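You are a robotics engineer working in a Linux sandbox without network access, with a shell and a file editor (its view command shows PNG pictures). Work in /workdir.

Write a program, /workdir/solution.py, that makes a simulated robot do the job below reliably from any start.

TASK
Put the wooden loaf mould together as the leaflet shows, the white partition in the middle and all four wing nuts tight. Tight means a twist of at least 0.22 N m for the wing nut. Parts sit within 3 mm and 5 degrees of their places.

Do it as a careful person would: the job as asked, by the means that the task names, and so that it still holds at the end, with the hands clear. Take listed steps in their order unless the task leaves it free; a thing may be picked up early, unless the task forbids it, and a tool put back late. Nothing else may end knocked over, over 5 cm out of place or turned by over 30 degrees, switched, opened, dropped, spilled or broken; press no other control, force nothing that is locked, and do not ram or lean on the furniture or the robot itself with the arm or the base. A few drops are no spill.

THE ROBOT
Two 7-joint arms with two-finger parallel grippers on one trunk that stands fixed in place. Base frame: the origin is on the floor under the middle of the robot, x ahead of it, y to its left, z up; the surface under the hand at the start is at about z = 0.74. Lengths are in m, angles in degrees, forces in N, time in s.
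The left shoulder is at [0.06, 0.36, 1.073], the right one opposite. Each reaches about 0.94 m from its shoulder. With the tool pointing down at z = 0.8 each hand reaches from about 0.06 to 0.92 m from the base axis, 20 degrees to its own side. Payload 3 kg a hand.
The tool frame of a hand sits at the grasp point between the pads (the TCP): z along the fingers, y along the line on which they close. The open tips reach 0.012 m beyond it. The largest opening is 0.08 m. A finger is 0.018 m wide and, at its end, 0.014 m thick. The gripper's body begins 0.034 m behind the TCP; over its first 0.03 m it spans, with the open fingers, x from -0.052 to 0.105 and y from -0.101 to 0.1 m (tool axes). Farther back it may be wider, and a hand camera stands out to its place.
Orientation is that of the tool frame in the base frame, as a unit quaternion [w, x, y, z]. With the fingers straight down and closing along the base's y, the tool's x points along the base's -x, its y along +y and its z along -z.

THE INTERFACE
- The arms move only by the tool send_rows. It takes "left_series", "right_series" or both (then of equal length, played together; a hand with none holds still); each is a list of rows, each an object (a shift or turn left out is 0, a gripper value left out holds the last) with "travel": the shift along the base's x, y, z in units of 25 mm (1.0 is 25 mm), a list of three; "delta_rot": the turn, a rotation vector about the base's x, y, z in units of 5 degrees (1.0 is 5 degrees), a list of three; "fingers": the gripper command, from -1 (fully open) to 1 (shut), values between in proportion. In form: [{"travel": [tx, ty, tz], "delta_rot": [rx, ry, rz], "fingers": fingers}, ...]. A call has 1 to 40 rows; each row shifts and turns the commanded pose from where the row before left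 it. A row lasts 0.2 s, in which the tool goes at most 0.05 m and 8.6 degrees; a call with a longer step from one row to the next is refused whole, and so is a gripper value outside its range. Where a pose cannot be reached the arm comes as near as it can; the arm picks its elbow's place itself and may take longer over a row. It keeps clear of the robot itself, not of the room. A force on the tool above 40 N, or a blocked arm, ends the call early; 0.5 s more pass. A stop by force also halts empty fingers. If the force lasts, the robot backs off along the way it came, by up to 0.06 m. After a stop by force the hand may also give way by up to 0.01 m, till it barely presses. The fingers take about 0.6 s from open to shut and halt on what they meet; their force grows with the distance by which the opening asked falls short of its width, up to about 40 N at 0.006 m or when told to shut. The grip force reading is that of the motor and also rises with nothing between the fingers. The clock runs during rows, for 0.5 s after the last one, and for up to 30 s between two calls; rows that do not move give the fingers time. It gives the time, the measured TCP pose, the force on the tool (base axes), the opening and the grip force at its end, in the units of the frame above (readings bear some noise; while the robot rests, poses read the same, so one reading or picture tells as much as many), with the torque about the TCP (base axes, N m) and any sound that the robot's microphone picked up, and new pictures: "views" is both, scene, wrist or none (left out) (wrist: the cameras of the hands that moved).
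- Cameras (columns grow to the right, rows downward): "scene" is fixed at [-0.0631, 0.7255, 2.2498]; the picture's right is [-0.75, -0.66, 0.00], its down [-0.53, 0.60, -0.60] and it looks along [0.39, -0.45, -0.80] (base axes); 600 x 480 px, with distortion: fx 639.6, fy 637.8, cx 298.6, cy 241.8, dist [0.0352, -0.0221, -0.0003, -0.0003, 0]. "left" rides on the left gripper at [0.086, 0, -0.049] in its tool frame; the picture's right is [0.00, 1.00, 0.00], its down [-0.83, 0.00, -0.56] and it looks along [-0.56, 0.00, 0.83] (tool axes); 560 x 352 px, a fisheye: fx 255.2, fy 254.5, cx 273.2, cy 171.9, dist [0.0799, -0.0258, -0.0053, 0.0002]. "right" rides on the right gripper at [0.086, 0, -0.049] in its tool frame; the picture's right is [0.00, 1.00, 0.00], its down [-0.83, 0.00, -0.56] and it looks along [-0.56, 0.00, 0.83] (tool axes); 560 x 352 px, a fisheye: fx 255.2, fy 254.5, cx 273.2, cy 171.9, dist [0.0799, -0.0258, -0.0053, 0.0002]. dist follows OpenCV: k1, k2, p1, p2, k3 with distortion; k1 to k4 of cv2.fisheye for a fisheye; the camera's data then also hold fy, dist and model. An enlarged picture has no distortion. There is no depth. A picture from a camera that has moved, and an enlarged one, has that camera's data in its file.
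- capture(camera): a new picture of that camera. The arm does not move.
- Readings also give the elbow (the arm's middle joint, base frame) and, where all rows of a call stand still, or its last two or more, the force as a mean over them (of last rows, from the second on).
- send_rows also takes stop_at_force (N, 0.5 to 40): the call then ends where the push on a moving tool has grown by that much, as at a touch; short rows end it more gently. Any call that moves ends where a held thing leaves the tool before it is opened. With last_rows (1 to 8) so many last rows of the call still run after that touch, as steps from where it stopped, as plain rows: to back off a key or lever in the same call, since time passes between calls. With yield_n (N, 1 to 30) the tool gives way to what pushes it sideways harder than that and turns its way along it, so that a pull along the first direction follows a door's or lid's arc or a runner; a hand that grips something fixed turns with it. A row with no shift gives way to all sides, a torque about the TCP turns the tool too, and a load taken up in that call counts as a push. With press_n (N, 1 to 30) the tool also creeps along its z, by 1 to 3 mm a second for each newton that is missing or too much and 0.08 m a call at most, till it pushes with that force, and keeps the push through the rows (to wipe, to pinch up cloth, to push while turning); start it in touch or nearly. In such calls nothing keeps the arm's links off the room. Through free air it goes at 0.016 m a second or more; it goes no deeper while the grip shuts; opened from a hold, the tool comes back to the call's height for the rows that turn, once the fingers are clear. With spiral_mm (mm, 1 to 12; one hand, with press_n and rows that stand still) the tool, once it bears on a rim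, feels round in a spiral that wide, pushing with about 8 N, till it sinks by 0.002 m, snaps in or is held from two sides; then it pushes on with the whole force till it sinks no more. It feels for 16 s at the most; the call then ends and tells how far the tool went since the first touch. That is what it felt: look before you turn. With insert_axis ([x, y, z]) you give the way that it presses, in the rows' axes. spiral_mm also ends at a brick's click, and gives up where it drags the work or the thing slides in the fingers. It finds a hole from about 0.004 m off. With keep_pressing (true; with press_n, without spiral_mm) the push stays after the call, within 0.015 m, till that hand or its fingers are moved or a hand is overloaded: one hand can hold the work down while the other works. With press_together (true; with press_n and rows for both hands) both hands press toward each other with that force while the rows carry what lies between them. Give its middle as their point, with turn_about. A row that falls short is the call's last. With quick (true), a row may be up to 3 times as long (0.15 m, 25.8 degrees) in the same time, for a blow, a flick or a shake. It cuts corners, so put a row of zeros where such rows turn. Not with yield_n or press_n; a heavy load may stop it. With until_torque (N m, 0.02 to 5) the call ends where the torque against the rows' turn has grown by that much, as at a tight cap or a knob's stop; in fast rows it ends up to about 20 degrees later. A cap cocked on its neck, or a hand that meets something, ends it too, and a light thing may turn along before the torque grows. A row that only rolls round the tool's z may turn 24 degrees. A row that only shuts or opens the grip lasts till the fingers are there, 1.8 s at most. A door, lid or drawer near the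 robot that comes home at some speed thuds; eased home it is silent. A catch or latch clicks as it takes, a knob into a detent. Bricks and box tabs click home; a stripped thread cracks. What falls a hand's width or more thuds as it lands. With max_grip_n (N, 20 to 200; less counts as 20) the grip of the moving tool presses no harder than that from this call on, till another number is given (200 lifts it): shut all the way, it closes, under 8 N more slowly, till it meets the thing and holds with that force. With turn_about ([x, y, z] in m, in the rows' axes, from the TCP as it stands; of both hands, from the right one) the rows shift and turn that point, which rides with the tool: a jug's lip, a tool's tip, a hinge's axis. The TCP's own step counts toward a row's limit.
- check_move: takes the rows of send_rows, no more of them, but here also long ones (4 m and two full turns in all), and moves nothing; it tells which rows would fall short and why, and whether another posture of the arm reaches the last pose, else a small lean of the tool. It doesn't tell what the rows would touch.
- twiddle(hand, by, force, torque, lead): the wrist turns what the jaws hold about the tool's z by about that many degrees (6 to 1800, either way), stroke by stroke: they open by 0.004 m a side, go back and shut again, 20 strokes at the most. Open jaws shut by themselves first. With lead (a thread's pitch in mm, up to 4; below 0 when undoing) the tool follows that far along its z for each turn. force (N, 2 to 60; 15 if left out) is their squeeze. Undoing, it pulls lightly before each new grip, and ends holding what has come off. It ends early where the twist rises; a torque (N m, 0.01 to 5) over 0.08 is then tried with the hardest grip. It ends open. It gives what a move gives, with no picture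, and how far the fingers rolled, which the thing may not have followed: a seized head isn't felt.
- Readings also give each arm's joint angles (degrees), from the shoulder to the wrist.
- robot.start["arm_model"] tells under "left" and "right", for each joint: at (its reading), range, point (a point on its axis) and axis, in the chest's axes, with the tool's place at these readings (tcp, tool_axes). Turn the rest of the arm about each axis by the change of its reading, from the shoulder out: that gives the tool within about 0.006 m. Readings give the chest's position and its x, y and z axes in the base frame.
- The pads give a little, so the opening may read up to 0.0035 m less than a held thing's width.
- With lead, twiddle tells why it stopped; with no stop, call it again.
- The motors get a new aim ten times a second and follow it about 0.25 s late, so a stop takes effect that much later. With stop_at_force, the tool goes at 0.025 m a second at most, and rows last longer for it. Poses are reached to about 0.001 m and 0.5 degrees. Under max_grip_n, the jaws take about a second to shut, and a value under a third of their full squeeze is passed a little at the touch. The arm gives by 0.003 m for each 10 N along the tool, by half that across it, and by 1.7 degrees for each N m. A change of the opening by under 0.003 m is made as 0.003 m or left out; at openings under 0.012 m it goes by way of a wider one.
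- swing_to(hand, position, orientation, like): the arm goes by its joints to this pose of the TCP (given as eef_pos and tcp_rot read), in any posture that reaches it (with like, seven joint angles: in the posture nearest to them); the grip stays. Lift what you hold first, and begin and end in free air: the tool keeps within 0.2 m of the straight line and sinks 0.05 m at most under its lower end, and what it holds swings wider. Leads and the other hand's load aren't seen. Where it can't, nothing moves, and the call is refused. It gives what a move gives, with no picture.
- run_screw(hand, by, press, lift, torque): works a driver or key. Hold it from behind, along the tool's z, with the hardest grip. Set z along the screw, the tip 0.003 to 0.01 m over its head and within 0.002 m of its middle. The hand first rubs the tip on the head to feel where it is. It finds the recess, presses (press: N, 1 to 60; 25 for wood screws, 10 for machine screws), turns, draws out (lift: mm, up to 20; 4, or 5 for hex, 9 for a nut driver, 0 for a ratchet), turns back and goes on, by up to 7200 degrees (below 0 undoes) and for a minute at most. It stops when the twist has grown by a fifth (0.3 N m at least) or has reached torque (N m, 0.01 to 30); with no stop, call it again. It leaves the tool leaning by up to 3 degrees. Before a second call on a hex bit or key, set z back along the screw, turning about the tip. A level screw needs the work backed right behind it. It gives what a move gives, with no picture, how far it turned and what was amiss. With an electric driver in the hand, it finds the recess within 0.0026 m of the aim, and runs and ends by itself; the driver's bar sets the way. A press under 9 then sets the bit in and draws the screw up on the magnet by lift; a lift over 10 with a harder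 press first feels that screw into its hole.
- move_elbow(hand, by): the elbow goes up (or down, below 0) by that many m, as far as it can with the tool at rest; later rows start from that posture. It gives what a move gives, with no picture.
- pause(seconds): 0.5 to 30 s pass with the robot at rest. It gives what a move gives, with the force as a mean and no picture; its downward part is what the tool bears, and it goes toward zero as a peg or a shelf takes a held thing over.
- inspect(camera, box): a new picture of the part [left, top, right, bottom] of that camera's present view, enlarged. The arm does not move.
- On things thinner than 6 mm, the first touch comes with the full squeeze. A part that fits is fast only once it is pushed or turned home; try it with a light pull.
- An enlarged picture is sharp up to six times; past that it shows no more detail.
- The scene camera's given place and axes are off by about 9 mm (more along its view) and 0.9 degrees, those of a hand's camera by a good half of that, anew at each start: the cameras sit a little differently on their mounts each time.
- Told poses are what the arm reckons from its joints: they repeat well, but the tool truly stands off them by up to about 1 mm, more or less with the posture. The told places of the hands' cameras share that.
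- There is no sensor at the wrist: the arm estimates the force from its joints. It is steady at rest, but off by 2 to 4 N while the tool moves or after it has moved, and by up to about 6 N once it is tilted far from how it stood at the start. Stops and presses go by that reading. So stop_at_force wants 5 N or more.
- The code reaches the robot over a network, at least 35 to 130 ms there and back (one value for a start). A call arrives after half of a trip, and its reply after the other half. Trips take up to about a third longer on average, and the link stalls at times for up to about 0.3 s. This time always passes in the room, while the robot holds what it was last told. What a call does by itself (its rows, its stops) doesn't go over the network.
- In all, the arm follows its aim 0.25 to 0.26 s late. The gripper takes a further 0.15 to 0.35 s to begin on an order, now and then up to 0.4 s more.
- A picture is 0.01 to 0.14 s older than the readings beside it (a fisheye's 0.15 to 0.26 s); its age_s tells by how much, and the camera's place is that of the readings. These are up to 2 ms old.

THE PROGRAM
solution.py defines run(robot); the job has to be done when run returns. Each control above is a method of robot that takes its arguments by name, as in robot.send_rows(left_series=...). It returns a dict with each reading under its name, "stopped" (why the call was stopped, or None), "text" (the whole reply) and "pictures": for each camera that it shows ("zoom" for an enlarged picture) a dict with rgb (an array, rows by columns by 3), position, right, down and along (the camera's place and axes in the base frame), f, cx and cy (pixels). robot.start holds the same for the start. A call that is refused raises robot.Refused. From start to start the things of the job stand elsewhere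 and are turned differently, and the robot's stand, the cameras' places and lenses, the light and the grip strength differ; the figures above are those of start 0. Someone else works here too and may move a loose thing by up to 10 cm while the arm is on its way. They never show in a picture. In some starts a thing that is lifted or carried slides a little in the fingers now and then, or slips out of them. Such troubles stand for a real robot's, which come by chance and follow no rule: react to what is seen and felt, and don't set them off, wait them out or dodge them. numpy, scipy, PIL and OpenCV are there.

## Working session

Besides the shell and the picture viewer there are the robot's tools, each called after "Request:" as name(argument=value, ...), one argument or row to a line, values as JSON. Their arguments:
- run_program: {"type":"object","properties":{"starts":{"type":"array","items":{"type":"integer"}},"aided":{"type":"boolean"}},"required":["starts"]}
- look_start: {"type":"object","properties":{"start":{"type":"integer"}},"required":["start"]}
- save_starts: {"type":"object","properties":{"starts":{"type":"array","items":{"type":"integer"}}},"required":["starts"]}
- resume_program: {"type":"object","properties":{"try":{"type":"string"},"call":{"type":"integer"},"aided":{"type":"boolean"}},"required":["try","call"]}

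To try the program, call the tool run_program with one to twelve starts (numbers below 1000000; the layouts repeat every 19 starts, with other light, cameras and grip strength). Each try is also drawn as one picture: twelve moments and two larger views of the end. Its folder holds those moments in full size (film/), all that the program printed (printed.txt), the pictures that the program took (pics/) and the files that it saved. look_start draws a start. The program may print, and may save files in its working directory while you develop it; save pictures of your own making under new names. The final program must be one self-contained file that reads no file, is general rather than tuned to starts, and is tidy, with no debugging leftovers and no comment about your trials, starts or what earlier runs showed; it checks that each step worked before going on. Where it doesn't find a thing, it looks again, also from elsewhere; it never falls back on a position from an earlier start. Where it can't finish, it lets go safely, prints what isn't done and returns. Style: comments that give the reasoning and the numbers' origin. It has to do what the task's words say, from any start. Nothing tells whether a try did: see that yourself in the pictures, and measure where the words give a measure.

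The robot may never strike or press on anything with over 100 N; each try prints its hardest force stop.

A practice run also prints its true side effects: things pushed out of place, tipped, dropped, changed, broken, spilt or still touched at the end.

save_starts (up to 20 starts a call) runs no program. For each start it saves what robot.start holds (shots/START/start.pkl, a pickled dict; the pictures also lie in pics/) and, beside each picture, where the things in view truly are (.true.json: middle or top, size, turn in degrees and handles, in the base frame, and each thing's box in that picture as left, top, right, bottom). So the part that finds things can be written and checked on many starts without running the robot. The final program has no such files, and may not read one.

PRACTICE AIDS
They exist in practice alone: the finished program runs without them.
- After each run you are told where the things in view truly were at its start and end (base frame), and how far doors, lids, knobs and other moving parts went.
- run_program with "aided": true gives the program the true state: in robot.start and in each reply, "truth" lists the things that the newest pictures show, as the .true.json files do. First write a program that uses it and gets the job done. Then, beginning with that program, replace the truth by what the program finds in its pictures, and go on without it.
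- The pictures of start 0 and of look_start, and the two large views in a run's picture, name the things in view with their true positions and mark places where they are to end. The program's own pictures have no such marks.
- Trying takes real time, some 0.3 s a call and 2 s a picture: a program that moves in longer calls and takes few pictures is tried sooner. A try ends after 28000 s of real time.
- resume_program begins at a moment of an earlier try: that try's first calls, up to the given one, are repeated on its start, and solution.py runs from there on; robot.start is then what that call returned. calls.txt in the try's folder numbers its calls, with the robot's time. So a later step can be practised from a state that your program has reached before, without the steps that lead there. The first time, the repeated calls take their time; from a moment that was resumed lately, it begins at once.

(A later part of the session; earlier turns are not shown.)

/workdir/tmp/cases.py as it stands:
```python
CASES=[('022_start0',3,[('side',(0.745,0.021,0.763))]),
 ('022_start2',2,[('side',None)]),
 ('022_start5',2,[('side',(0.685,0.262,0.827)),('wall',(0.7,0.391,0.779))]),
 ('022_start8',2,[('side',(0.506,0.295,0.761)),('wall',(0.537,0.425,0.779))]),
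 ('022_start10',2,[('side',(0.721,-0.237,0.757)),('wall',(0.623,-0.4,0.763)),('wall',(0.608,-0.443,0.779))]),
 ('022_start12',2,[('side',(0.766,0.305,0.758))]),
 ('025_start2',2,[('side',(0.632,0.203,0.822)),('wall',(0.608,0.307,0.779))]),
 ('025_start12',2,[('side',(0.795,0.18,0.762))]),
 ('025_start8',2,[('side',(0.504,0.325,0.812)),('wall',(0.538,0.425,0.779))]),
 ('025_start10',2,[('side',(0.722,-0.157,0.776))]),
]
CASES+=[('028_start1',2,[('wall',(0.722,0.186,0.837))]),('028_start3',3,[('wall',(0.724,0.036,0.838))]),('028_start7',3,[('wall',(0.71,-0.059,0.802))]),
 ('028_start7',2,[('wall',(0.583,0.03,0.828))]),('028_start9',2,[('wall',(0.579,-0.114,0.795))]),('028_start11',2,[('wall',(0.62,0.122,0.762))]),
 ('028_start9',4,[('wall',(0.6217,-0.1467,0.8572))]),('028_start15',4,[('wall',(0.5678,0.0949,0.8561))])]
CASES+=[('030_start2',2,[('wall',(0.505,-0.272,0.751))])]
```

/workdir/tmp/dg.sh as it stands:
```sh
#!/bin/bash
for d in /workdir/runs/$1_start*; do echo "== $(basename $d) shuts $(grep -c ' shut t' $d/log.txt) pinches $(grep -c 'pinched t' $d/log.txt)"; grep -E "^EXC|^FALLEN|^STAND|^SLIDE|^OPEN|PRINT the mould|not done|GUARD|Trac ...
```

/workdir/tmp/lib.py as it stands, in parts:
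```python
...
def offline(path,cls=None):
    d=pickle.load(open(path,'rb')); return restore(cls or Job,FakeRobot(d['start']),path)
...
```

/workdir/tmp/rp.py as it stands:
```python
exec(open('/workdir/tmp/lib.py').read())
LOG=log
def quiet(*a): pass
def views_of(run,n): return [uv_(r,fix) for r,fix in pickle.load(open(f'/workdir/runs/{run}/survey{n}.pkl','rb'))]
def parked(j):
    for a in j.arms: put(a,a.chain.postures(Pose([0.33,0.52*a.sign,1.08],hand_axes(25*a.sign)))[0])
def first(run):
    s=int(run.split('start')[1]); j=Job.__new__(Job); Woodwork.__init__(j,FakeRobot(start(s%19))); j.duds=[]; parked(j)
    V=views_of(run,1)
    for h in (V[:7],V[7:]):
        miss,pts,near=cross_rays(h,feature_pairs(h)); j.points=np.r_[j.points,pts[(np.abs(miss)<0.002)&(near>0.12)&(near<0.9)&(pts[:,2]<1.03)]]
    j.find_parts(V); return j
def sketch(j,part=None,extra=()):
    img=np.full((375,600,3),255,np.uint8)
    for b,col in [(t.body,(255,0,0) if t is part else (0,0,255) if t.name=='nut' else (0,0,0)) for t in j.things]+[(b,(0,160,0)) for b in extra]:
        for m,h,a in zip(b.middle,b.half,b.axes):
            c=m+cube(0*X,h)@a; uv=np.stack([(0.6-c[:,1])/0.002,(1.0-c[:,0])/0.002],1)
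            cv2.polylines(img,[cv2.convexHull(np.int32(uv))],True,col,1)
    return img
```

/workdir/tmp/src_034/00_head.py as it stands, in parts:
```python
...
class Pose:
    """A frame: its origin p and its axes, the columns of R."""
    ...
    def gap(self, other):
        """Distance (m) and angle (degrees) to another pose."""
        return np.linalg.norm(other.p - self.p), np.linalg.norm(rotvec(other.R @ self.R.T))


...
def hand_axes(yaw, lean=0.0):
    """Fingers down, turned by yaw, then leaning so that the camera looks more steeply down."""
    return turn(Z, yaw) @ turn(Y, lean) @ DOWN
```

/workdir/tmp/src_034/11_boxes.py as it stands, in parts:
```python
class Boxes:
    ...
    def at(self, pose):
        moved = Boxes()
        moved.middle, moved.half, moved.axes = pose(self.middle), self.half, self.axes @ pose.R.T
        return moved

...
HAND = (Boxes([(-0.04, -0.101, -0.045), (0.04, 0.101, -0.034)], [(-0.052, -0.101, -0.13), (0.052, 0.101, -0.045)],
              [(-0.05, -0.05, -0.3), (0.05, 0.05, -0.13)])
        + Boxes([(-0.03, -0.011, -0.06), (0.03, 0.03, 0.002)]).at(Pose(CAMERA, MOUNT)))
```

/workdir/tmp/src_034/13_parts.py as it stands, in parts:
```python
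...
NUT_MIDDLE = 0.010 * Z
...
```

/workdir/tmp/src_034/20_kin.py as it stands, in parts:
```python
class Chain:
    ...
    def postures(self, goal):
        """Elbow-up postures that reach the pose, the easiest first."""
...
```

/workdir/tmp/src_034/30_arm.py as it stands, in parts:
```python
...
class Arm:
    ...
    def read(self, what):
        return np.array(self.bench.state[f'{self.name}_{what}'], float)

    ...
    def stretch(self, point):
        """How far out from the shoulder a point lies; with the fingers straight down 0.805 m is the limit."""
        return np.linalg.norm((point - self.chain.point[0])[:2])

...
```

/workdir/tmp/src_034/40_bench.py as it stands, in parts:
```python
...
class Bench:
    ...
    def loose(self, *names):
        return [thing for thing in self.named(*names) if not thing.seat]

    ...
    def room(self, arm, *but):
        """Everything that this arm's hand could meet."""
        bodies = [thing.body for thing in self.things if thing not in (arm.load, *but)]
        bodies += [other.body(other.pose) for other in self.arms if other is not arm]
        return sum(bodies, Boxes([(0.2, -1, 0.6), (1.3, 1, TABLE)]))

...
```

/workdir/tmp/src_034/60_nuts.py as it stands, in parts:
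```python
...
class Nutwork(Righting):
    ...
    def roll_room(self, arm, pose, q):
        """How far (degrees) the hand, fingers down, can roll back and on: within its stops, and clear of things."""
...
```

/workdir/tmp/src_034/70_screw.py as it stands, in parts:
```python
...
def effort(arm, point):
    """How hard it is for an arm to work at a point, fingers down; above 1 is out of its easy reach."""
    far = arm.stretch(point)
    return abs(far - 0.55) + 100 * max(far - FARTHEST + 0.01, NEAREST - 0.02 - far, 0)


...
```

```bash
cd /workdir && cat src/30_arm.py src/40_bench.py
```

```text
NEAREST, FARTHEST = 0.35, 0.785  # how far from its shoulder a hand works with ease, fingers down


class Arm:
    """One arm with its gripper and camera."""
    def __init__(self, bench, name):
        self.bench, self.robot, self.name = bench, bench.robot, name
        start = self.robot.start
        self.chain = Chain(start['arm_model'][name], np.array(start['chest position']))
        self.sign = 1 if name == 'left' else -1
        self.fix = np.zeros(6)  # the camera mount's error
        self.load, self.hold = None, None  # what it carries, and that thing's pose in the tool frame
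        self.aim, self.parked = self.pose, False

    def read(self, what):
        return np.array(self.bench.state[f'{self.name}_{what}'], float)

    @property
    def pose(self):
        w, x, y, z = self.read('tcp_rot')
        return Pose(self.read('eef_pos'), Rot.from_quat([x, y, z, w]).as_matrix())

    @property
    def q(self):
        return np.radians(self.read('joint angles'))

    @property
    def opening(self):
        return float(self.read('opening'))

    def stretch(self, point):
        """How far out from the shoulder a point lies; with the fingers straight down 0.805 m is the limit."""
        return np.linalg.norm((point - self.chain.point[0])[:2])

    def outward(self, point):
        return unit((point - self.chain.point[0]) * [1, 1, 0])

    def call(self, control, **arguments):
        """Work a control of the robot; gives why it was cut short, or None."""
        self.bench.state = getattr(self.robot, control)(**arguments)
        stopped = self.bench.state['stopped']
        if stopped:
            self.aim = self.pose
        if self.load and (self.opening < 0.003 or 'left the tool' in (stopped or '')):
            lost, self.load = self.load, None
            lost.pose = self.pose @ self.hold
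            if not lost.seat:
                self.bench.things.remove(lost)
            raise Lost(f'the {lost.name} slipped out of the fingers')
        return stopped

    def send(self, rows, **options):
        for i in range(0, len(rows), 40):
            stopped = self.call('send_rows', **{self.name + '_series': rows[i:i + 40]}, **options)
            if stopped:
                return stopped
            for one in rows[i:i + 40]:
                self.aim = nudged(self.aim, np.r_[np.multiply(one['travel'], 0.025), np.radians(one['delta_rot']) * 5])
            # The tool lands up to 0.7 mm off the commanded pose, so a reading corrects our account only in part.
            way, swing = self.aim.gap(self.pose)
            self.aim = self.pose if way > 0.003 or swing > 1.5 else self.aim.toward(self.pose, 0.25)
        return None

    def line(self, *goals, step=0.03, spin=8.0, still=1, **options):
        """Straight moves through these poses, at most step (m) and spin (degrees) a row."""
        rows, here = [], self.aim
        for goal in goals:
            way, swing = goal.p - here.p, rotvec(goal.R @ here.R.T)
            rolls = not way.any() and np.linalg.norm(np.cross(swing, here.R[:, 2])) < 1e-6
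            n = max(np.linalg.norm(way) / step, np.linalg.norm(swing) / (23 if rolls else spin))
            n = int(max(1, np.ceil(n - 1e-6)))
            rows += [row(way / n, swing / n)] * n
            here = goal
        return self.send(rows + [row()] * still, **options)

    def shift(self, by, **options):
        return self.line(self.aim.moved(by), **options)

    def roll_rows(self, degrees, pace=23):
        """Rows that roll clockwise about the tool's own z, which may go 24 degrees a row."""
        n = int(max(1, np.ceil(abs(degrees) / pace)))
        return [row(spin=self.aim.R[:, 2] * degrees / n)] * n

    def fingers(self, opening, **options):
        return self.send([row(opening=opening)], **options)

    def swing(self, goal, q):
        x, y, z, w = Rot.from_matrix(goal.R).as_quat().tolist()
        if self.call('swing_to', hand=self.name, position=goal.p.tolist(), orientation=[w, x, y, z],
                     like=np.degrees(q).tolist()):
            raise Trouble('the arm was stopped on its way')
        self.aim = goal

    def body(self, pose, opening=None, q=None):
        """The hand with its load at this pose, and the forearm too if the joints are given."""
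        body = HAND + Boxes(*finger_corners(self.opening if opening is None else opening))
        body = (body + self.load.shape.body.at(self.hold) if self.load else body).at(pose)
        return body if q is None else body + self.chain.forearm(q)

    def posture(self, pose, room, start=None):
        """A posture at the start (0.07 m above, if not given) from which the hand can come to this pose; or None."""
        for q in self.chain.postures(start or pose.moved(0.07 * Z)):
            low = self.chain.ik(q, pose)
            if low is not None and self.chain.forearm(low).gap(room) > 0:
                return q
        return None

    def corners(self, end, q, room):
        """Poses above a way's end that can be reached from it in a line: (level, cost, pose, joints)."""
        need, found = min(0.018, self.body(end).gap(room) - 0.001), []
        for height in (0, 0.87, 0.92, 0.97, 1.03, 1.1):
            for out in (0, 0.05, -0.06, -0.14):
                pose = end.moved(out * self.outward(end.p) + max(height - end.p[2], 0) * Z)
                joints = self.chain.ik(q, pose)
                if joints is not None and all(self.body(end.toward(pose, t)).gap(room) >= need
                                              for t in (0.2, 0.4, 0.6, 0.8, 1)):
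                    astray = bool(self.load) and self.bench.inside(pose.p) < 0.02  # nothing is to fall to the floor
                    found.append((height, pose.p[2] + abs(out) * (1 + 5 * astray), pose, joints))
        return found

    def route(self, goal, q):
        """Poses that lead to the goal clear of everything: up, across and down, as low as may be; or None.

        Across, the tool goes as the joints would, so that none meets a stop. The last joint's share
        is rolled apart, before or after, or else the arm would spread it over its elbow.
        """
        room = self.bench.room(self)
        ups, downs = self.corners(self.aim, self.q, room), self.corners(goal, q, room)
        pairs = [(up[1] + down[1], up[2:], down[2:]) for up in ups for down in downs if up[0] == down[0]]
        for _, (a, qa), (b, qb) in sorted(pairs, key=lambda pair: pair[0]):
            roll = np.degrees(qb[6] - qa[6]) * self.chain.clockwise
            n = int(max(1, a.gap(b)[0] / 0.035, np.abs(qb - qa)[:6].max() / 0.12)) + 1
            rolls = np.linspace(0, roll, int(abs(roll) / (14 if self.load else 22)) + 2)
            near_a, near_b = (min(0.018, self.body(end).gap(room) - 0.001) for end in (a, b))
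            for early in (True, False):
                joints = [np.r_[q6, (qb if early else qa)[6]] for q6 in np.linspace(qa[:6], qb[:6], n + 1)[1:-1]]
                across = [self.chain.fk(q7)[0] for q7 in joints]
                first = [a.turned(a.R[:, 2], d) for d in rolls[1:]] if early else []
                last = [] if early else [b.turned(b.R[:, 2], d - roll) for d in rolls[:-1]]
                poses, joints = first + across + last, [None] * len(first) + joints + [None] * len(last)
                needs = np.interp(np.linspace(0, 1, len(poses) + 2), [0, 0.2, 0.8, 1], [near_a, 0.018, 0.018, near_b])
                if all(self.body(pose, q=q7).gap(room) >= need for pose, q7, need in zip(poses, joints, needs[1:])):
                    # It rests a row at each corner, which the arm would cut otherwise.
                    return [a] * (1 + (a.p != self.aim.p).any()) + poses + [b] * (1 + (b.p != goal.p).any()) + [goal]
        return None

    def detour(self, goal, q):
        """Go round things by the joints.

        A tree of clear ways grows from either end: toward the postures above the ends, then toward random ones.
        """
        room, chain, dice = self.bench.room(self), self.chain, np.random.default_rng(0)

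        def gap(joints):
            pose, points, _ = chain.fk(joints)
            ahead = 0.28 < pose.p[0] < 0.9 and pose.p[2] < 1.3 and points[3, 2] > 1  # of the trunk, with the elbow up
            return self.body(pose, q=joints).gap(room) if ahead else -1

        ends = [(end, gap(end) - 0.002) for end in (self.q, q)]

        def toward(a, b):
            """The farthest posture on the straight way that keeps 15 mm clear, or less near an end that has less."""
            for joints in np.linspace(a, b, int(np.abs(b - a).max() / 0.025) + 2)[1:]:
                if gap(joints) < min(0.015, *(least + 0.03 * np.abs(joints - end).max() for end, least in ends)):
                    return a
                a = joints
            return b

        lifted = [chain.ik(end, chain.fk(end)[0].moved(up * Z)) for up in (0.07, 0.14, 0.21) for end in (self.q, q)]
        strays = q + dice.uniform(size=(400, 1)) * (self.q - q) + dice.normal(size=(400, 7)) * 0.4
        trees = [[[self.q]], [[q]]]
        for aim in (q, *(joints for joints in lifted if joints is not None), *np.clip(strays, chain.low, chain.high)):
            for tree in trees:
                path = min(tree, key=lambda path: np.linalg.norm(path[-1] - aim))
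                tree.append(path + [toward(path[-1], aim)])
            if all(tree[-1][-1] is aim for tree in trees):
                break
        else:
            raise Trouble('there is no clear way for the hand')
        a, *path = trees[0][-1] + trees[1][-1][::-1]
        log('   detour', len(trees[0]), len(path))
        while path:
            skip = max([0] + [i for i, b in enumerate(path) if toward(a, b) is b])
            for joints in np.linspace(a, path[skip], int(np.abs(path[skip] - a).max() / 0.7) + 2)[1:]:
                self.swing(goal if np.allclose(joints, q) else chain.fk(joints)[0], joints)
                log('      leg', self.pose.p, np.degrees(self.q - joints).round(), self.bench.state['t'])
            a, path = path[skip], path[skip + 1:]

    def travel(self, goal, q=None):
        """Go through free air to a pose well clear of things."""
        self.bench.make_way(self)
        if q is None:
            postures = self.chain.postures(goal)
            if not postures:
                raise Trouble('a pose is out of reach')
            q = min(postures, key=lambda p: self.chain.strain(p) + 0.1 * abs(p[6] - self.q[6]))
        poses = self.route(goal, q)
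        if poses and self.line(*poses, step=0.045, spin=8.5, still=2):
            raise Trouble('the hand was stopped on its way')
        sunk = self.chain.fk(q)[1][3, 2] - self.read('elbow')[2]
        log('   travel', 't', self.bench.state['t'], goal.p, 'top %.2f' % max(p.p[2] for p in poses or [goal]), 'off %.1f %.1f' % (self.pose.gap(goal)[0] * 1000, self.pose.gap(goal)[1]), 'elbow %.2f sunk %.2f q7 %.0f' % (np.linalg.norm(self.read('elbow') - self.chain.fk(q)[1][3]), sunk, np.degrees(self.q - q)[6]))
        way, swing = self.pose.gap(goal)
        # There was no simple way, or the arm has picked its way into a stop, or has turned its shoulder right round.
        if way > 0.005 or swing > 2.5 or abs(self.q[0] - q[0]) > np.radians(100):
            self.detour(goal, q)
        elif sunk > 0.04:
            self.call('move_elbow', hand=self.name, by=float(sunk))
            log('   elbow %.2f q7 %.0f' % (np.linalg.norm(self.read('elbow') - self.chain.fk(q)[1][3]), np.degrees(self.q - q)[6]), self.bench.state['t'], self.pose.gap(goal))
            self.aim = self.pose

    def view(self, pic):
        return View(pic, self.fix, self.pose.p, self.opening)

    def rest(self):
        """Let the arm come to rest and the pictures, up to 0.26 s old, catch up with it."""
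        self.call('pause', seconds=0.5)

    def look(self):
        self.rest()
        return self.view(self.robot.capture(camera=self.name)['pictures'][self.name])

    def zoom(self, points):
        """An enlarged picture round these points; a box of 58 px is the sharp six times."""
        right, down, along = (self.pose.R @ MOUNT).T
        eye = self.view(dict(self.robot.start['pictures'][self.name], right=right, down=down, along=along))
        uv = eye.project(points)
        half = np.clip(np.ptp(uv, axis=0).max(), 58, eye.h - 2) / 2
        mid = np.clip((uv.min(0) + uv.max(0)) / 2, half, np.array([eye.w, eye.h]) - half)
        box = [int(v) for v in (*(mid - half), *(mid + half))]
        return self.view(self.robot.inspect(camera=self.name, box=box)['pictures']['zoom'])


def row(shift=(0, 0, 0), spin=(0, 0, 0), opening=None):
    """One row of send_rows from a shift (m), a turn (degrees) and an opening (m)."""
    made = {'travel': [float(v) / 0.025 for v in shift], 'delta_rot': [float(v) / 5 for v in spin]}
    if opening is not None:
        made['fingers'] = float(np.clip(1 - opening / 0.04, -1, 1))
    return made


def camera_at(place, yaw, lean):
    """The tool pose that puts the hand camera at this place."""
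    axes = hand_axes(yaw, lean)
    return Pose(np.array(place) - axes @ CAMERA, axes)


def cube(middle, half):
    return middle + half * np.array([[i, j, k] for i in (-1, 1) for j in (-1, 1) for k in (-1, 1)])


# Camera place, yaw and lean for the left hand's survey; the right hand's is its mirror image. The views
# cover that half of the table from all round, with the hand above anything that stands there.
SURVEY = [((0.42, 0.36, 1.17), 0, 15), ((0.62, 0.36, 1.16), 0, 38), ((0.60, 0.47, 1.17), -75, 5),
          ((0.66, 0.25, 1.2), -165, 20), ((0.58, 0.2, 1.09), -100, 35), ((0.58, 0.08, 1.18), 70, 25),
          ((0.42, 0.06, 1.15), 0, 5)]
AREA = (0.58, 0.0), (0.33, 0.6)  # middle and half sizes of the part of the table that the hands can reach
WOOD = 'base', 'side', 'end wall', 'partition'


class Bench:
    """The two arms and what is known of the things before them."""
    def __init__(self, robot):
        self.robot, self.state = robot, robot.start
        self.arms = [Arm(self, 'left'), Arm(self, 'right')]
        self.things, self.points, self.surveys, self.first_views = [], np.zeros((0, 3)), 0, None
        self.handled, self.came_from = None, None  # the side or wall that was taken last, and from where
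        self.pushes = []  # from where and which way fallen parts have been slid

    def named(self, *names):
        return [thing for thing in self.things if thing.name in names]

    def loose(self, *names):
        return [thing for thing in self.named(*names) if not thing.seat]

    def seated(self, *names):
        return [thing for thing in self.named(*names) if thing.seat]

    @property
    def base(self):
        return self.named('base')[0]

    def mould(self):
        """The wooden parts put together so far, as one shape in the base's frame."""
        shape = Shape(1)
        for part in self.seated(*WOOD):
            shape.add(part.shape, part.seat)
        return shape

    def place_mould(self, pose):
        for part in self.seated(*WOOD, 'nut'):
            part.pose = pose @ part.seat

    def room(self, arm, *but):
        """Everything that this arm's hand could meet."""
        bodies = [thing.body for thing in self.things if thing not in (arm.load, *but)]
        bodies += [other.body(other.pose) for other in self.arms if other is not arm]
        return sum(bodies, Boxes([(0.2, -1, 0.6), (1.3, 1, TABLE)]))

    def inside(self, point):
        """How far a point surely lies within the table's edges: what lies between the things on it is table."""
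        corners = [thing.pose(cube(0, np.r_[half, 0]))[:, :2] for thing, half in
                   [(self.base, BASE_HALF)] + [(board, BOARD_HALF) for board in self.named('board')]]
        table = cv2.convexHull(np.float32(np.concatenate(corners)))
        return cv2.pointPolygonTest(table, (float(point[0]), float(point[1])), True)

    def free_spots(self, arm, taker, *but, margin=0.03):
        """Places that both arms reach where a thing may be set down: on the boards or between them."""
        room = self.room(arm, *but)
        spots = [board.pose([x, y, BOARD - TABLE]) for board in self.named('board')
                 for x in np.linspace(-0.127, 0.127, 9) for y in np.linspace(-0.082, 0.082, 5)]
        spots += [np.array([x, y, TABLE]) for x in np.arange(0.33, 0.8, 0.035) for y in np.arange(-0.4, 0.4, 0.035)
                  if self.inside((x, y)) > margin]
        return [spot for spot in spots if all(NEAREST < one.stretch(spot) < FARTHEST - 0.02 for one in (arm, taker))
                and Boxes([spot + [-0.02, -0.02, 0.0035], spot + [0.02, 0.02, 0.05]]).gap(room) > 0]

    def park(self, arm):
        if not arm.parked:
            arm.travel(Pose([0.33, 0.52 * arm.sign, 1.08], hand_axes(25 * arm.sign)))
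            arm.parked = True

    def make_way(self, arm):
        """Only one arm is over the table at a time."""
        if arm.parked:
            for other in self.arms:
                self.park(other)
            arm.parked = False

    def look_over(self, arm):
        """Pictures of the arm's half of the table; the first ones also calibrate its camera."""
        self.make_way(arm)
        arm.fingers(0.08)
        views, aside = [], (0, 1, -1)[self.surveys % 3]  # each survey looks from somewhat other places
        on_end = self.handled and self.handled.shape is SIDE and abs(self.handled.pose.R[2, 0]) > 0.95
        for (x, y, z), yaw, lean in SURVEY:
            place = [x, (y + 0.025 * aside) * arm.sign, max(z, 1.22) if on_end else z]  # it may be 0.27 m tall now
            pose = camera_at(place, (yaw + 10 * aside) * arm.sign, lean)
            arm.swing(pose, arm.chain.postures(pose)[0])
            arm.rest()
            views.append(arm.look())
        if not arm.fix.any():
            pads = [arm.zoom(arm.pose(cube(np.array([0, side * 0.046, 0.001]), np.array([0.014, 0.014, 0.017]))))
                    for side in (-1, 1)]
            arm.fix, points = calibrate(views, pads)
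            log('fix', arm.name, arm.fix, len(points))
            self.points = np.r_[self.points, points]
        return views

    def survey(self):
        """Look over the whole table."""
        try:
            for arm in self.arms:
                self.park(arm)
            views = [view for arm in self.arms for view in self.look_over(arm)]
        finally:
            self.surveys += 1
        dump('survey%d' % self.surveys, [(pk(v), self.arms[i // 7].fix) for i, v in enumerate(views)])
        self.find_parts(views)

    def find_parts(self, views):
        """Find the mould as far as it is built, the loose wooden parts, the boards and the leaflet."""
        tops, lows = (EdgeMap(views, height, *AREA) for height in (0.81, 0.75))
        guesses = lows.rectangles(BASE_HALF, 4, TABLE)
        if self.things:
            guesses = alike(self.base.pose, both_ways(guesses))
        found = best_matches('base', [self.mould() if self.things else BASE], guesses, views, 1, [])
        if not found:
            raise Lost('the base was not found')
        if not self.things:
            self.things, self.first_views = found, views
            self.base.seat = Pose()
        self.place_mould(found[0].pose)
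        log('mould', found[0].pose.p, found[0].support)
        boards, before = self.named('board'), self.loose(*WOOD)
        things = self.things = [part for part in self.seated(*WOOD, 'nut') if self.in_place(part, views)]
        things += find_leaflet(self.points)
        for name, shape, half in (('side', SIDE, SIDE_HALF), ('end wall', WALL, WALL_HALF)):
            if self.lacking(shape):
                guesses = tops.rectangles(half, 10, 0.745)
                if shape is SIDE:
                    guesses = both_ways(guesses)
                elif self.handled:  # after a knock, a wall leans by 9 degrees in its cleats
                    guesses = [guess @ Pose(HEIGHT * Z, turn(X, lean)) @ Pose(-HEIGHT * Z)
                               for guess in guesses for lean in (0, -9, 9)]
                things += best_matches(name, [shape], guesses, views, self.lacking(shape), things)
        # A board's edges are faint, so each wall, if it stands in its cleats, also tells where one might lie.
        guesses = both_ways(lows.rectangles(BOARD_HALF, 5, TABLE) + [
            flat(*wall.pose([s * 0.04, s * y, 0])[:2], TABLE, heading(wall.pose.R[:, 0]))
            for wall in self.loose('end wall') for y in (0.03, -0.005) for s in (-1, 1)])
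        for board in boards:
            things += best_matches('board', [board.shape], alike(board.pose, guesses), views, 1, things) or [board]
        things += best_matches('board', BOARDS, guesses, views, 2 - len(boards), things) if len(boards) < 2 else []
        for board in self.named('board'):
            board.pose = flat(*board.pose.p[:2], TABLE, heading(board.pose.R[:, 0]))
        if len(self.named(*WOOD)) < 6 and self.handled:
            self.find_fallen(views, before)
        log(*[x for t in things for x in ('\nfound', t.name, t.pose.p, heading(t.pose.R[:, 0]), t.support)])
        if len(self.named(*WOOD)) < 6:
            if not any(part.fallen for part in self.loose(*WOOD)):
                raise Lost('not all the wooden parts were found')
            # What has fallen may hide the rest, so their places are kept clear till it has been taken away.
            things += [Thing('unseen', part.shape, part.pose) for part in before
                       if part.body.gap(bulk(self.named(*WOOD))) > -0.004]
        elif not self.named('partition'):
            max(self.loose('end wall'), key=lambda wall: brightness(wall, views, things)).name = 'partition'

    def lacking(self, shape):
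        return (2 if shape is SIDE else 3) - sum(thing.shape is shape for thing in self.things)

    def find_fallen(self, views, before):
        """Find the sides and walls that don't stand any more: round the one that was held last, or where they stood."""
        last = self.handled.pose
        for name, shape in (('side', SIDE), ('end wall', WALL)):
            for _ in range(self.lacking(shape)):
                taken = bulk(self.named(*WOOD))
                seeds = [part.pose @ Pose(MIDDLE) for part in [self.handled, *before]
                         if part.shape is shape and (part is self.handled or part.body.gap(taken) > -0.004)]
                edges = NewEdges(views, self.first_views, last(MIDDLE), self.named(*WOOD))
                guesses = edges.search(shape.body.half[0], [last(MIDDLE)] + [seed.p for seed in seeds])
                log('   search', edges.dbg.round(1))
                for part in best_fallen(name, shape, guesses + seeds, views, self.named(*WOOD, 'board', 'leaflet')):
                    part.pose = way_up(part, last, self.came_from)
                    log('FALLEN', name, part.pose(MIDDLE), part.pose.R[2].round(2), part.support)
                    self.things.append(part)

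    def in_place(self, part, views):
        """Whether the pictures show a side or wall where it was put."""
        if part.name in ('base', 'nut'):
            return True
        others = screens(self.seated(*WOOD), part)
        support = fit(part.shape, part.pose, views, (0.003, 0.0015), (0.003, 0.003, 0.003, 1, 1, 2), others)[1]
        log('   in place', part.name, support)
        return support > 0.3

    def refit(self, shape, pose, views, others=(), reaches=(0.004, 0.002, 0.001, 0.0007), least=0.4):
        """The pose of a standing thing, fitted anew; None if it is not there any more."""
        new, support, count = fit(shape, pose, views, reaches, (0.005, 0.005, 0.0007, 0.1, 0.1, 2), others)
        log('   refit', (new.p - pose.p) * 1000, rotvec(new.R @ pose.R.T).round(2), support, count)
        keep('refit', views[0], shape, new)
        return new if support > least and count > 10 else None

    def refit_mould(self, views, arm):
        others = [thing for thing in self.things if thing not in self.seated(*WOOD)]
        if arm.load:
            arm.load.pose = arm.pose @ arm.hold
        pose = self.refit(self.mould(), self.base.pose, views, screens(others), (0.006, 0.003, 0.0015, 0.001), 0.3)
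        if not pose:
            raise Lost('the mould has been moved')
        self.place_mould(pose)
```

```bash
cd /workdir && cat tmp/t71.py | head -40; ls runs/035_start205 | head -50
```

```text
exec(open('/workdir/tmp/rp.py').read()); exec(open('/workdir/tmp/cases.py').read())
def log(*a):
    if a[0] in('FALLEN',): LOG('  ',*a)
def plan(j,part):
    msg=''
    for k in range(3):
        arms = sorted(j.arms, key=lambda arm: abs(arm.stretch(part.pose(MIDDLE)) - 0.55)); t0=time.time()
        if k and not part.fallen: break
        r=next(((arm,way,f,m) for m in BULGES for arm in arms for way in islice(j.picks(arm,part),6) for f in [j.standing_place(arm,part,way[0],arm,way[2],m)] if f),None)
        if not r:
            msg+=' | NONE picks %s'%[len(list(islice(j.picks(a,part),3))) for a in arms]
            f=next(((arm,sh,f) for arm in arms for sh in islice(j.slides(arm,part),8) for f in [j.press_on(arm,part,sh)] if f),None)
            return msg+(' SLIDE %s %s n%d lean %.0f'%(f[0].name,f[1][-1].round(2),len(f[1]),angle(f[2][0].R[:,2],-Z)) if f else ' NO SLIDE')+' %.0fs'%(time.time()-t0)
        arm,(hold,op,q,ask),(place,q2),m=r
        ln=lambda p:angle((p@hold.inv()).R[:,2],-Z)*np.sign((p@hold.inv()).R[2,0])
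        msg+=' | %s lean %.0f->%.0f ask %d at %s str %.1f %.1f bulge %.2f in %.2f d %.2f %.0fs'%(arm.name[0],ln(part.pose),ln(place),ask,(hold.inv().p*1000).round(),arm.chain.strain(q),arm.chain.strain(q2),arm.chain.bulge(q,q2),j.inside(place.p),np.linalg.norm((place(MIDDLE)-part.pose(MIDDLE))[:2]),time.time()-t0)
        part.pose=place
    return msg
def found(run,n):
    import os
    f=f'/workdir/tmp/found_{run}_{n}.pkl'
    j=offline(f'/workdir/runs/{run}/pre{n}.pkl'); parked(j); j.first_views=views_of(run,1)
    j.things=[t for t in j.things if t.seat or np.linalg.norm(t.pose.p-j.handled.pose.p)>1e-6]
    Bench.find_parts(j,views_of(run,n)); return j
if __name__=='__main__':
  for run,n in [('028_start11',2),('028_start1',2),('028_start3',3),('028_start7',3),('028_start7',2),('028_start9',2)][int(sys.argv[1])::2]:
    LOG(run,n); t0=time.time(); j=found(run,n); LOG('   %.0fs'%(time.time()-t0),[t.name for t in j.seated(*WOOD)])
    for part in j.loose(*WOOD):
        while part.fallen:
            m=plan(j,part); LOG('  ',m)
            if 'NO SLIDE' not in m: break
            b=j.seated('end wall','partition') or j.seated('side')
            if not b: break
            o=min(b,key=lambda o:j.best_way(o,o.pose)[0]); j.things.remove(o); LOG('   out',o.name)
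calls.txt
film
film.png
hold1004.pkl
hold1250.pkl
hold619.pkl
hold667.pkl
hold725.pkl
hold945.pkl
k001_refit.jpg
k002_refit.jpg
k003_hold.jpg
k004_hold.jpg
k005_refit.jpg
k006_refit.jpg
k007_hold.jpg
k008_hold.jpg
k009_refit.jpg
k010_refit.jpg
k011_hold.jpg
k012_hold.jpg
k013_refit.jpg
k014_refit.jpg
k015_groove.jpg
k016_refit.jpg
k017_groove.jpg
k018_refit.jpg
k019_hold.jpg
k020_hold.jpg
k021_refit.jpg
k022_refit.jpg
k023_groove.jpg
k024_refit.jpg
k025_groove.jpg
k026_refit.jpg
k027_hold.jpg
k028_hold.jpg
k029_refit.jpg
k030_refit.jpg
k031_groove.jpg
k032_refit.jpg
k033_groove.jpg
k034_study.jpg
k035_nuthold.jpg
k036_study.jpg
k037_nuthold.jpg
k038_study.jpg
k039_refit.jpg
k040_nuthold.jpg
k041_stud.jpg
```

```bash
cd /workdir && cat tmp/rp.py; cat > tmp/t80.py <<'E'
exec(open('/workdir/tmp/rp.py').read())
j=offline('/workdir/runs/035_start205/nuts5.pkl'); parked(j)
arm=j.arms[0]
nut=j.loose('nut')[0]; LOG(nut.pose.p, [ (t.name,t.pose.p.round(2)) for t in j.things])
place=nut.pose(NUT_MIDDLE); LOG(arm.stretch(place), effort(arm,place))
for h in (0.855,0.87,0.9):
  for yaw in (0,90,180,270):
    pose=Pose(np.r_[place[:2],h],hand_axes(yaw))
    LOG(h,yaw,[(np.degrees(q).round(),j.roll_room(arm,pose,q)) for q in arm.chain.postures(pose)], HAND.at(pose).gap(j.room(arm)))
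E
python tmp/t80.py
```

```text
exec(open('/workdir/tmp/lib.py').read())
LOG=log
def quiet(*a): pass
def views_of(run,n): return [uv_(r,fix) for r,fix in pickle.load(open(f'/workdir/runs/{run}/survey{n}.pkl','rb'))]
def parked(j):
    for a in j.arms: put(a,a.chain.postures(Pose([0.33,0.52*a.sign,1.08],hand_axes(25*a.sign)))[0])
def first(run):
    s=int(run.split('start')[1]); j=Job.__new__(Job); Woodwork.__init__(j,FakeRobot(start(s%19))); j.duds=[]; parked(j)
    V=views_of(run,1)
    for h in (V[:7],V[7:]):
        miss,pts,near=cross_rays(h,feature_pairs(h)); j.points=np.r_[j.points,pts[(np.abs(miss)<0.002)&(near>0.12)&(near<0.9)&(pts[:,2]<1.03)]]
    j.find_parts(V); return j
def sketch(j,part=None,extra=()):
    img=np.full((375,600,3),255,np.uint8)
    for b,col in [(t.body,(255,0,0) if t is part else (0,0,255) if t.name=='nut' else (0,0,0)) for t in j.things]+[(b,(0,160,0)) for b in extra]:
        for m,h,a in zip(b.middle,b.half,b.axes):
            c=m+cube(0*X,h)@a; uv=np.stack([(0.6-c[:,1])/0.002,(1.0-c[:,0])/0.002],1)
            cv2.polylines(img,[cv2.convexHull(np.int32(uv))],True,col,1)
    return img
[ 0.49 ,-0.072, 0.742] [('base', array([0.53, 0.14, 0.74])), ('side', array([0.52, 0.19, 0.76])), ('side', array([0.54, 0.09, 0.76])), ('partition', array([0.53, 0.14, 0.76])), ('end wall', array([0.43, 0.12, 0.76])), ('end wall', array([0.62, 0.17, 0.76])), ('nut', array([0.63, 0.22, 0.82])), ('nut', array([0.42, 0.07, 0.82])), ('leaflet', array([0.82, 0.04, 0.85])), ('board', array([0.53, 0.41, 0.74])), ('board', array([ 0.47, -0.2 ,  0.74])), ('nut', array([ 0.49, -0.07,  0.74])), ('nut', array([0.37, 0.37, 0.74]))]
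0.6095 0.05946
0.855 0 [(array([ 30.,  29.,  16., 114., -12.,  39.,  53.]), [-55, 255])] 0.03
0.855 90 [] 0.03
0.855 180 [(array([  30.,   29.,   16.,  114.,  -12.,   39., -127.]), [-235, 75])] 0.03
0.855 270 [(array([ 30.,  29.,  16., 114., -12.,  39., -37.]), [-145, 165])] 0.03
0.87 0 [(array([ 29.,  27.,  16., 114., -11.,  40.,  53.]), [-55, 250])] 0.03
0.87 90 [] 0.03
0.87 180 [(array([  29.,   27.,   16.,  114.,  -11.,   40., -127.]), [-235, 70])] 0.03
0.87 270 [(array([ 29.,  27.,  16., 114., -11.,  40., -37.]), [-145, 160])] 0.03
0.9 0 [(array([ 29.,  24.,  17., 114., -10.,  44.,  52.]), [-60, 250])] 0.03
0.9 90 [] 0.03
0.9 180 [(array([  29.,   24.,   17.,  114.,  -10.,   44., -128.]), [-240, 70])] 0.03
0.9 270 [(array([ 29.,  24.,  17., 114., -10.,  44., -38.]), [-150, 160])] 0.03
```

```bash
cd /workdir && cat tmp/devlog.py | head -90; for s in 200 203; do echo == $s; grep -o "stopped in row.*" runs/035_start$s/log.txt | sed 's/[0-9]\+/N/g' | sort | uniq -c; done
```

```text
import pickle, time, traceback
_LOG=open('log.txt','w'); _T0=time.time(); _K=[0]
def log(*a):
    _LOG.write(' '.join((np.array2string(np.round(x,4),separator=',',suppress_small=True) if isinstance(x,np.ndarray) else ('%.4g'%x if isinstance(x,float) else str(x))) for x in a)+'\n'); _LOG.flush()
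def dump(name,obj): pickle.dump(obj,open(name+'.pkl','wb'))
def pk(v): return (v.dbg,v.tool.p,v.opening)
def st(a,tag,s=None): log('  ',tag,'t=%.1f'%a.bench.state['t'],a.pose.p,'F',a.read('contact_force').round(1),'T',a.read('ft_torque').round(2),'op %.4f'%a.opening,'q7 %.0f'%np.degrees(a.q[6]),s or '')
def keep(tag,v,shape,pose):
    k=2 if v.fisheye else 1
    img=cv2.resize(v.rgb,None,fx=k,fy=k,interpolation=cv2.INTER_CUBIC)
    P=pose(shape.seen_from(pose.inv()(v.p))[0]); P=P[in_the_open(v,P)] if len(P) else P
    for u in v.project(P): cv2.circle(img,(int(((u[0]+.5)*k-.5)*16),int(((u[1]+.5)*k-.5)*16)),20,(0,255,0),-1,cv2.LINE_AA,4)
    _K[0]+=1; cv2.imwrite('k%03d_%s.jpg'%(_K[0],tag),img[...,::-1]); log('   [k%03d]'%_K[0])
KINDS=[BASE,SIDE,WALL]+BOARDS+[NUT,LUMP]
def checkpoint(j,name):
    def seat(t): return None if not t.seat else (0 if t.name=='base' else 1+[s is t.seat for s in SEATS[t.name]].index(True))
    d=dict(t=j.state['t'],things=[(t.name,KINDS.index(t.shape) if t.shape in KINDS else (t.shape.body.middle,t.shape.body.half),t.pose.p,t.pose.R,seat(t),(t.support,t.wound,t.tight) if t.name=='nut' else None) for t in j.things],
           arms=[(a.fix,a.parked) for a in j.arms],start={k:v for k,v in j.robot.start.items()},points=j.points,surveys=j.surveys,drawn=j.drawn,handled=j.handled and (j.handled.name,j.handled.pose.p,j.handled.pose.R,j.came_from))
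    dump(name,d); log('CHECKPOINT',name,'t',j.state['t'])

_TROUBLES=[0]; MAX_TROUBLES=20; MAX_T=4500
class Guard(BaseException): pass
def guard(job):
    _TROUBLES[0]+=1
    if _TROUBLES[0]>=MAX_TROUBLES or job.state['t']>MAX_T: raise Guard('dev guard')
    return 'TROUBLE %d t %.0f'%(_TROUBLES[0],job.state['t'])
def why():
    tb=traceback.extract_tb(sys.exc_info()[2])
    return 'EXC '+' > '.join(f.name for f in tb[1:])+': '+str(sys.exc_info()[1])[:200]
import sys
_run=run
def run(robot):
    global print
    print=lambda *a: log('PRINT',*a)
    try: _run(robot)
    except Guard as g: log('GUARD',g)
    except Exception: log(traceback.format_exc()); sys.stdout.write('CRASH\n')

import threading, collections
_PROF=collections.Counter(); _PC=[time.process_time()]
def _wrap(owner,name):
    f=getattr(owner,name) if owner else globals()[name]
    def g(*a,**k):
        t=time.process_time()
        try: return f(*a,**k)
        finally: _PROF[name]+=time.process_time()-t
    setattr(owner,name,g) if owner else globals().__setitem__(name,g)
for o,n in [(None,'calibrate'),(Nutwork,'find_parts'),(Bench,'find_fallen'),(NutLooks,'search'),(NutLooks,'__init__'),(None,'fit_nut'),(Job,'find_stud'),(Nutwork,'resting_place'),(Nutwork,'turning_grip'),(Arm,'route'),(Woodwork,'best_way'),(Nutwork,'roll_room'),(Righting,'standing_place'),(None,'keep'),(None,'dump'),(Arm,'call'),(Arm,'look'),(Arm,'zoom')]: _wrap(o,n)
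_run2=run
def run(robot):
    _run2(robot); log('CPU %.0f wall %.0f'%(time.process_time()-_PC[0],time.time()-_T0),{k:round(v) for k,v in _PROF.most_common()})
_survey0=Bench.survey
def _survey1(self):
    if self.things and self.missing().get('wooden parts not in place'): checkpoint(self,'pre%d'%(self.surveys+1))
    elif self.things: checkpoint(self,'npre%d'%(self.surveys+1))
    _survey0(self)
Bench.survey=_survey1
== 200
      3 stopped in row N (l
      7 stopped in row N (le
      2 stopped in row N (left hand): the torque grew by the amount
      4 stopped in row N (r
      7 stopped in row N (ri
      2 stopped in row N (right hand): the torque grew by the amoun
      2 stopped in row N (right hand): the torque grew by the amount
== 203
      4 stopped in row N (l
      6 stopped in row N (le
      2 stopped in row N (left hand): the torque grew by the amount
      3 stopped in row N (r
      7 stopped in row N (ri
      2 stopped in row N (right hand): the torque grew by the amoun
```

```bash
cd /workdir && for s in 200 203; do echo == $s; grep -n -E "stopped in row|F \[" runs/035_start$s/log.txt | awk '{ if (match($0,/F \[[^]]*\]/)) { s=substr($0,RSTART+3,RLENGTH-4); n=split(s,a,","); m=0; for(i=1;i<=n;i++){v=a[i]+0; if(v<0)v=-v; if(v>m)m=v}; if (m>12) print } }' | cut -c1-200; grep -n "down err" runs/035_start$s/log.txt | cut -c1-150; done; head -5 runs/035_start200/calls.txt
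```

```text
== 200
138:   down err [-0.0151, 0.2143,-0.5555] [-1.4,-0.1, 3.4] None
176:   down err [ 0.0696, 0.0957,-0.0965] [-2. , 0. , 4.2] None
184:   down err [-0.1341, 0.0064,-1.5097] [-2.4, 0.3, 0.5] None
221:   down err [ 0.7988, 0.3118,-0.4706] [-2.8,-1. , 3.3] None
228:   down err [ 0.3665, 0.0626,-0.0282] [-1.7,-2.2, 3.2] None
235:   down err [ 0.284 , 0.7009,-1.3   ] [-2. , 0.8, 3.1] None
269:   down err [-0.3456, 0.1076,-1.2767] [-3.1, 1.4, 2.9] None
307:   down err [-0.4027, 0.3859,-0.6   ] [-2.3, 1.4, 1.8] None
371:   down err [-0.566 , 0.0816,-1.3   ] [-1.4, 0.6, 2.7] None
410:   down err [-0.1893, 0.4355,-0.1737] [-2.2,-0.6, 4.6] None
417:   down err [ 0.3004,-0.2524,-0.4756] [-1.9,-1.9, 4.8] None
424:   down err [ 0.2642,-0.1519,-0.8   ] [-1.1,-0.2, 1.8] None
458:   down err [ 0.6678,-0.3892,-0.5   ] [-2.1, 0.6, 1.9] None
541:   down err [ 0.6527, 0.4361,-0.0428] [-1. ,-0.8, 4.4] None
548:   down err [0.2075,0.1909,0.4985] [-2.1,-0.1, 4.1] None
555:   down err [ 0.2671, 0.2596,-0.9   ] [-1.1, 0. ,-0.7] None
618:   down err [ 0.5148,-0.0522, 0.2275] [-2.7, 0.7, 3.4] None
660:   down err [-0.097 , 0.2616,-1.1   ] [-0.5, 1.5,-0.7] None
== 203
143:   down err [ 0.5332, 0.2946,-0.3437] [-2.3, 0.7, 3.8] None
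150:   down err [-0.4041,-0.1188, 0.0714] [-4.1,-1.1, 6.5] None
157:   down err [ 0.1419,-0.0899,-1.4   ] [-2.1,-0.1, 0.6] None
224:   down err [0.3582,0.0747,0.028 ] [-1. ,-2.9, 3. ] None
233:   down err [ 0.558 ,-0.0357,-0.48  ] [ 1. ,-1.1, 2.2] None
237:   down err [ 0.1014, 0.0493,-0.0316] [ 0.1,-2.4, 3.1] None
275:   down err [ 0.4128,-0.4768,-0.5147] [-0.8,-3.4, 3.1] None
279:   down err [-0.3397, 0.2642,-0.434 ] [ 2. ,-2.2,-0.8] None
287:   down err [0.0229,0.2477,0.1349] [-0.9,-0.6, 2.1] None
294:   down err [ 0.2651, 0.1504,-0.0141] [ 0.2,-4.4, 3.8] None
301:   down err [-0.4407, 0.2538,-0.7   ] [ 1.6,-1.8,-0.5] None
368:   down err [ 0.1301, 0.2563,-1.2   ] [-1. ,-0.5,-0.4] None
435:   down err [ 0.4678, 0.0946,-0.2728] [-0.8, 0.4, 4. ] None
442:   down err [0.1116,0.169 ,0.1652] [0.6,2. ,3.2] None
449:   down err [ 0.0237,-0.3462,-1.3   ] [-1.8, 0.3, 1.5] None
1 4.5 s send_rows
2 8.0 s send_rows
3 8.8 s send_rows
4 11.3 s swing_to
5 12.3 s pause
```

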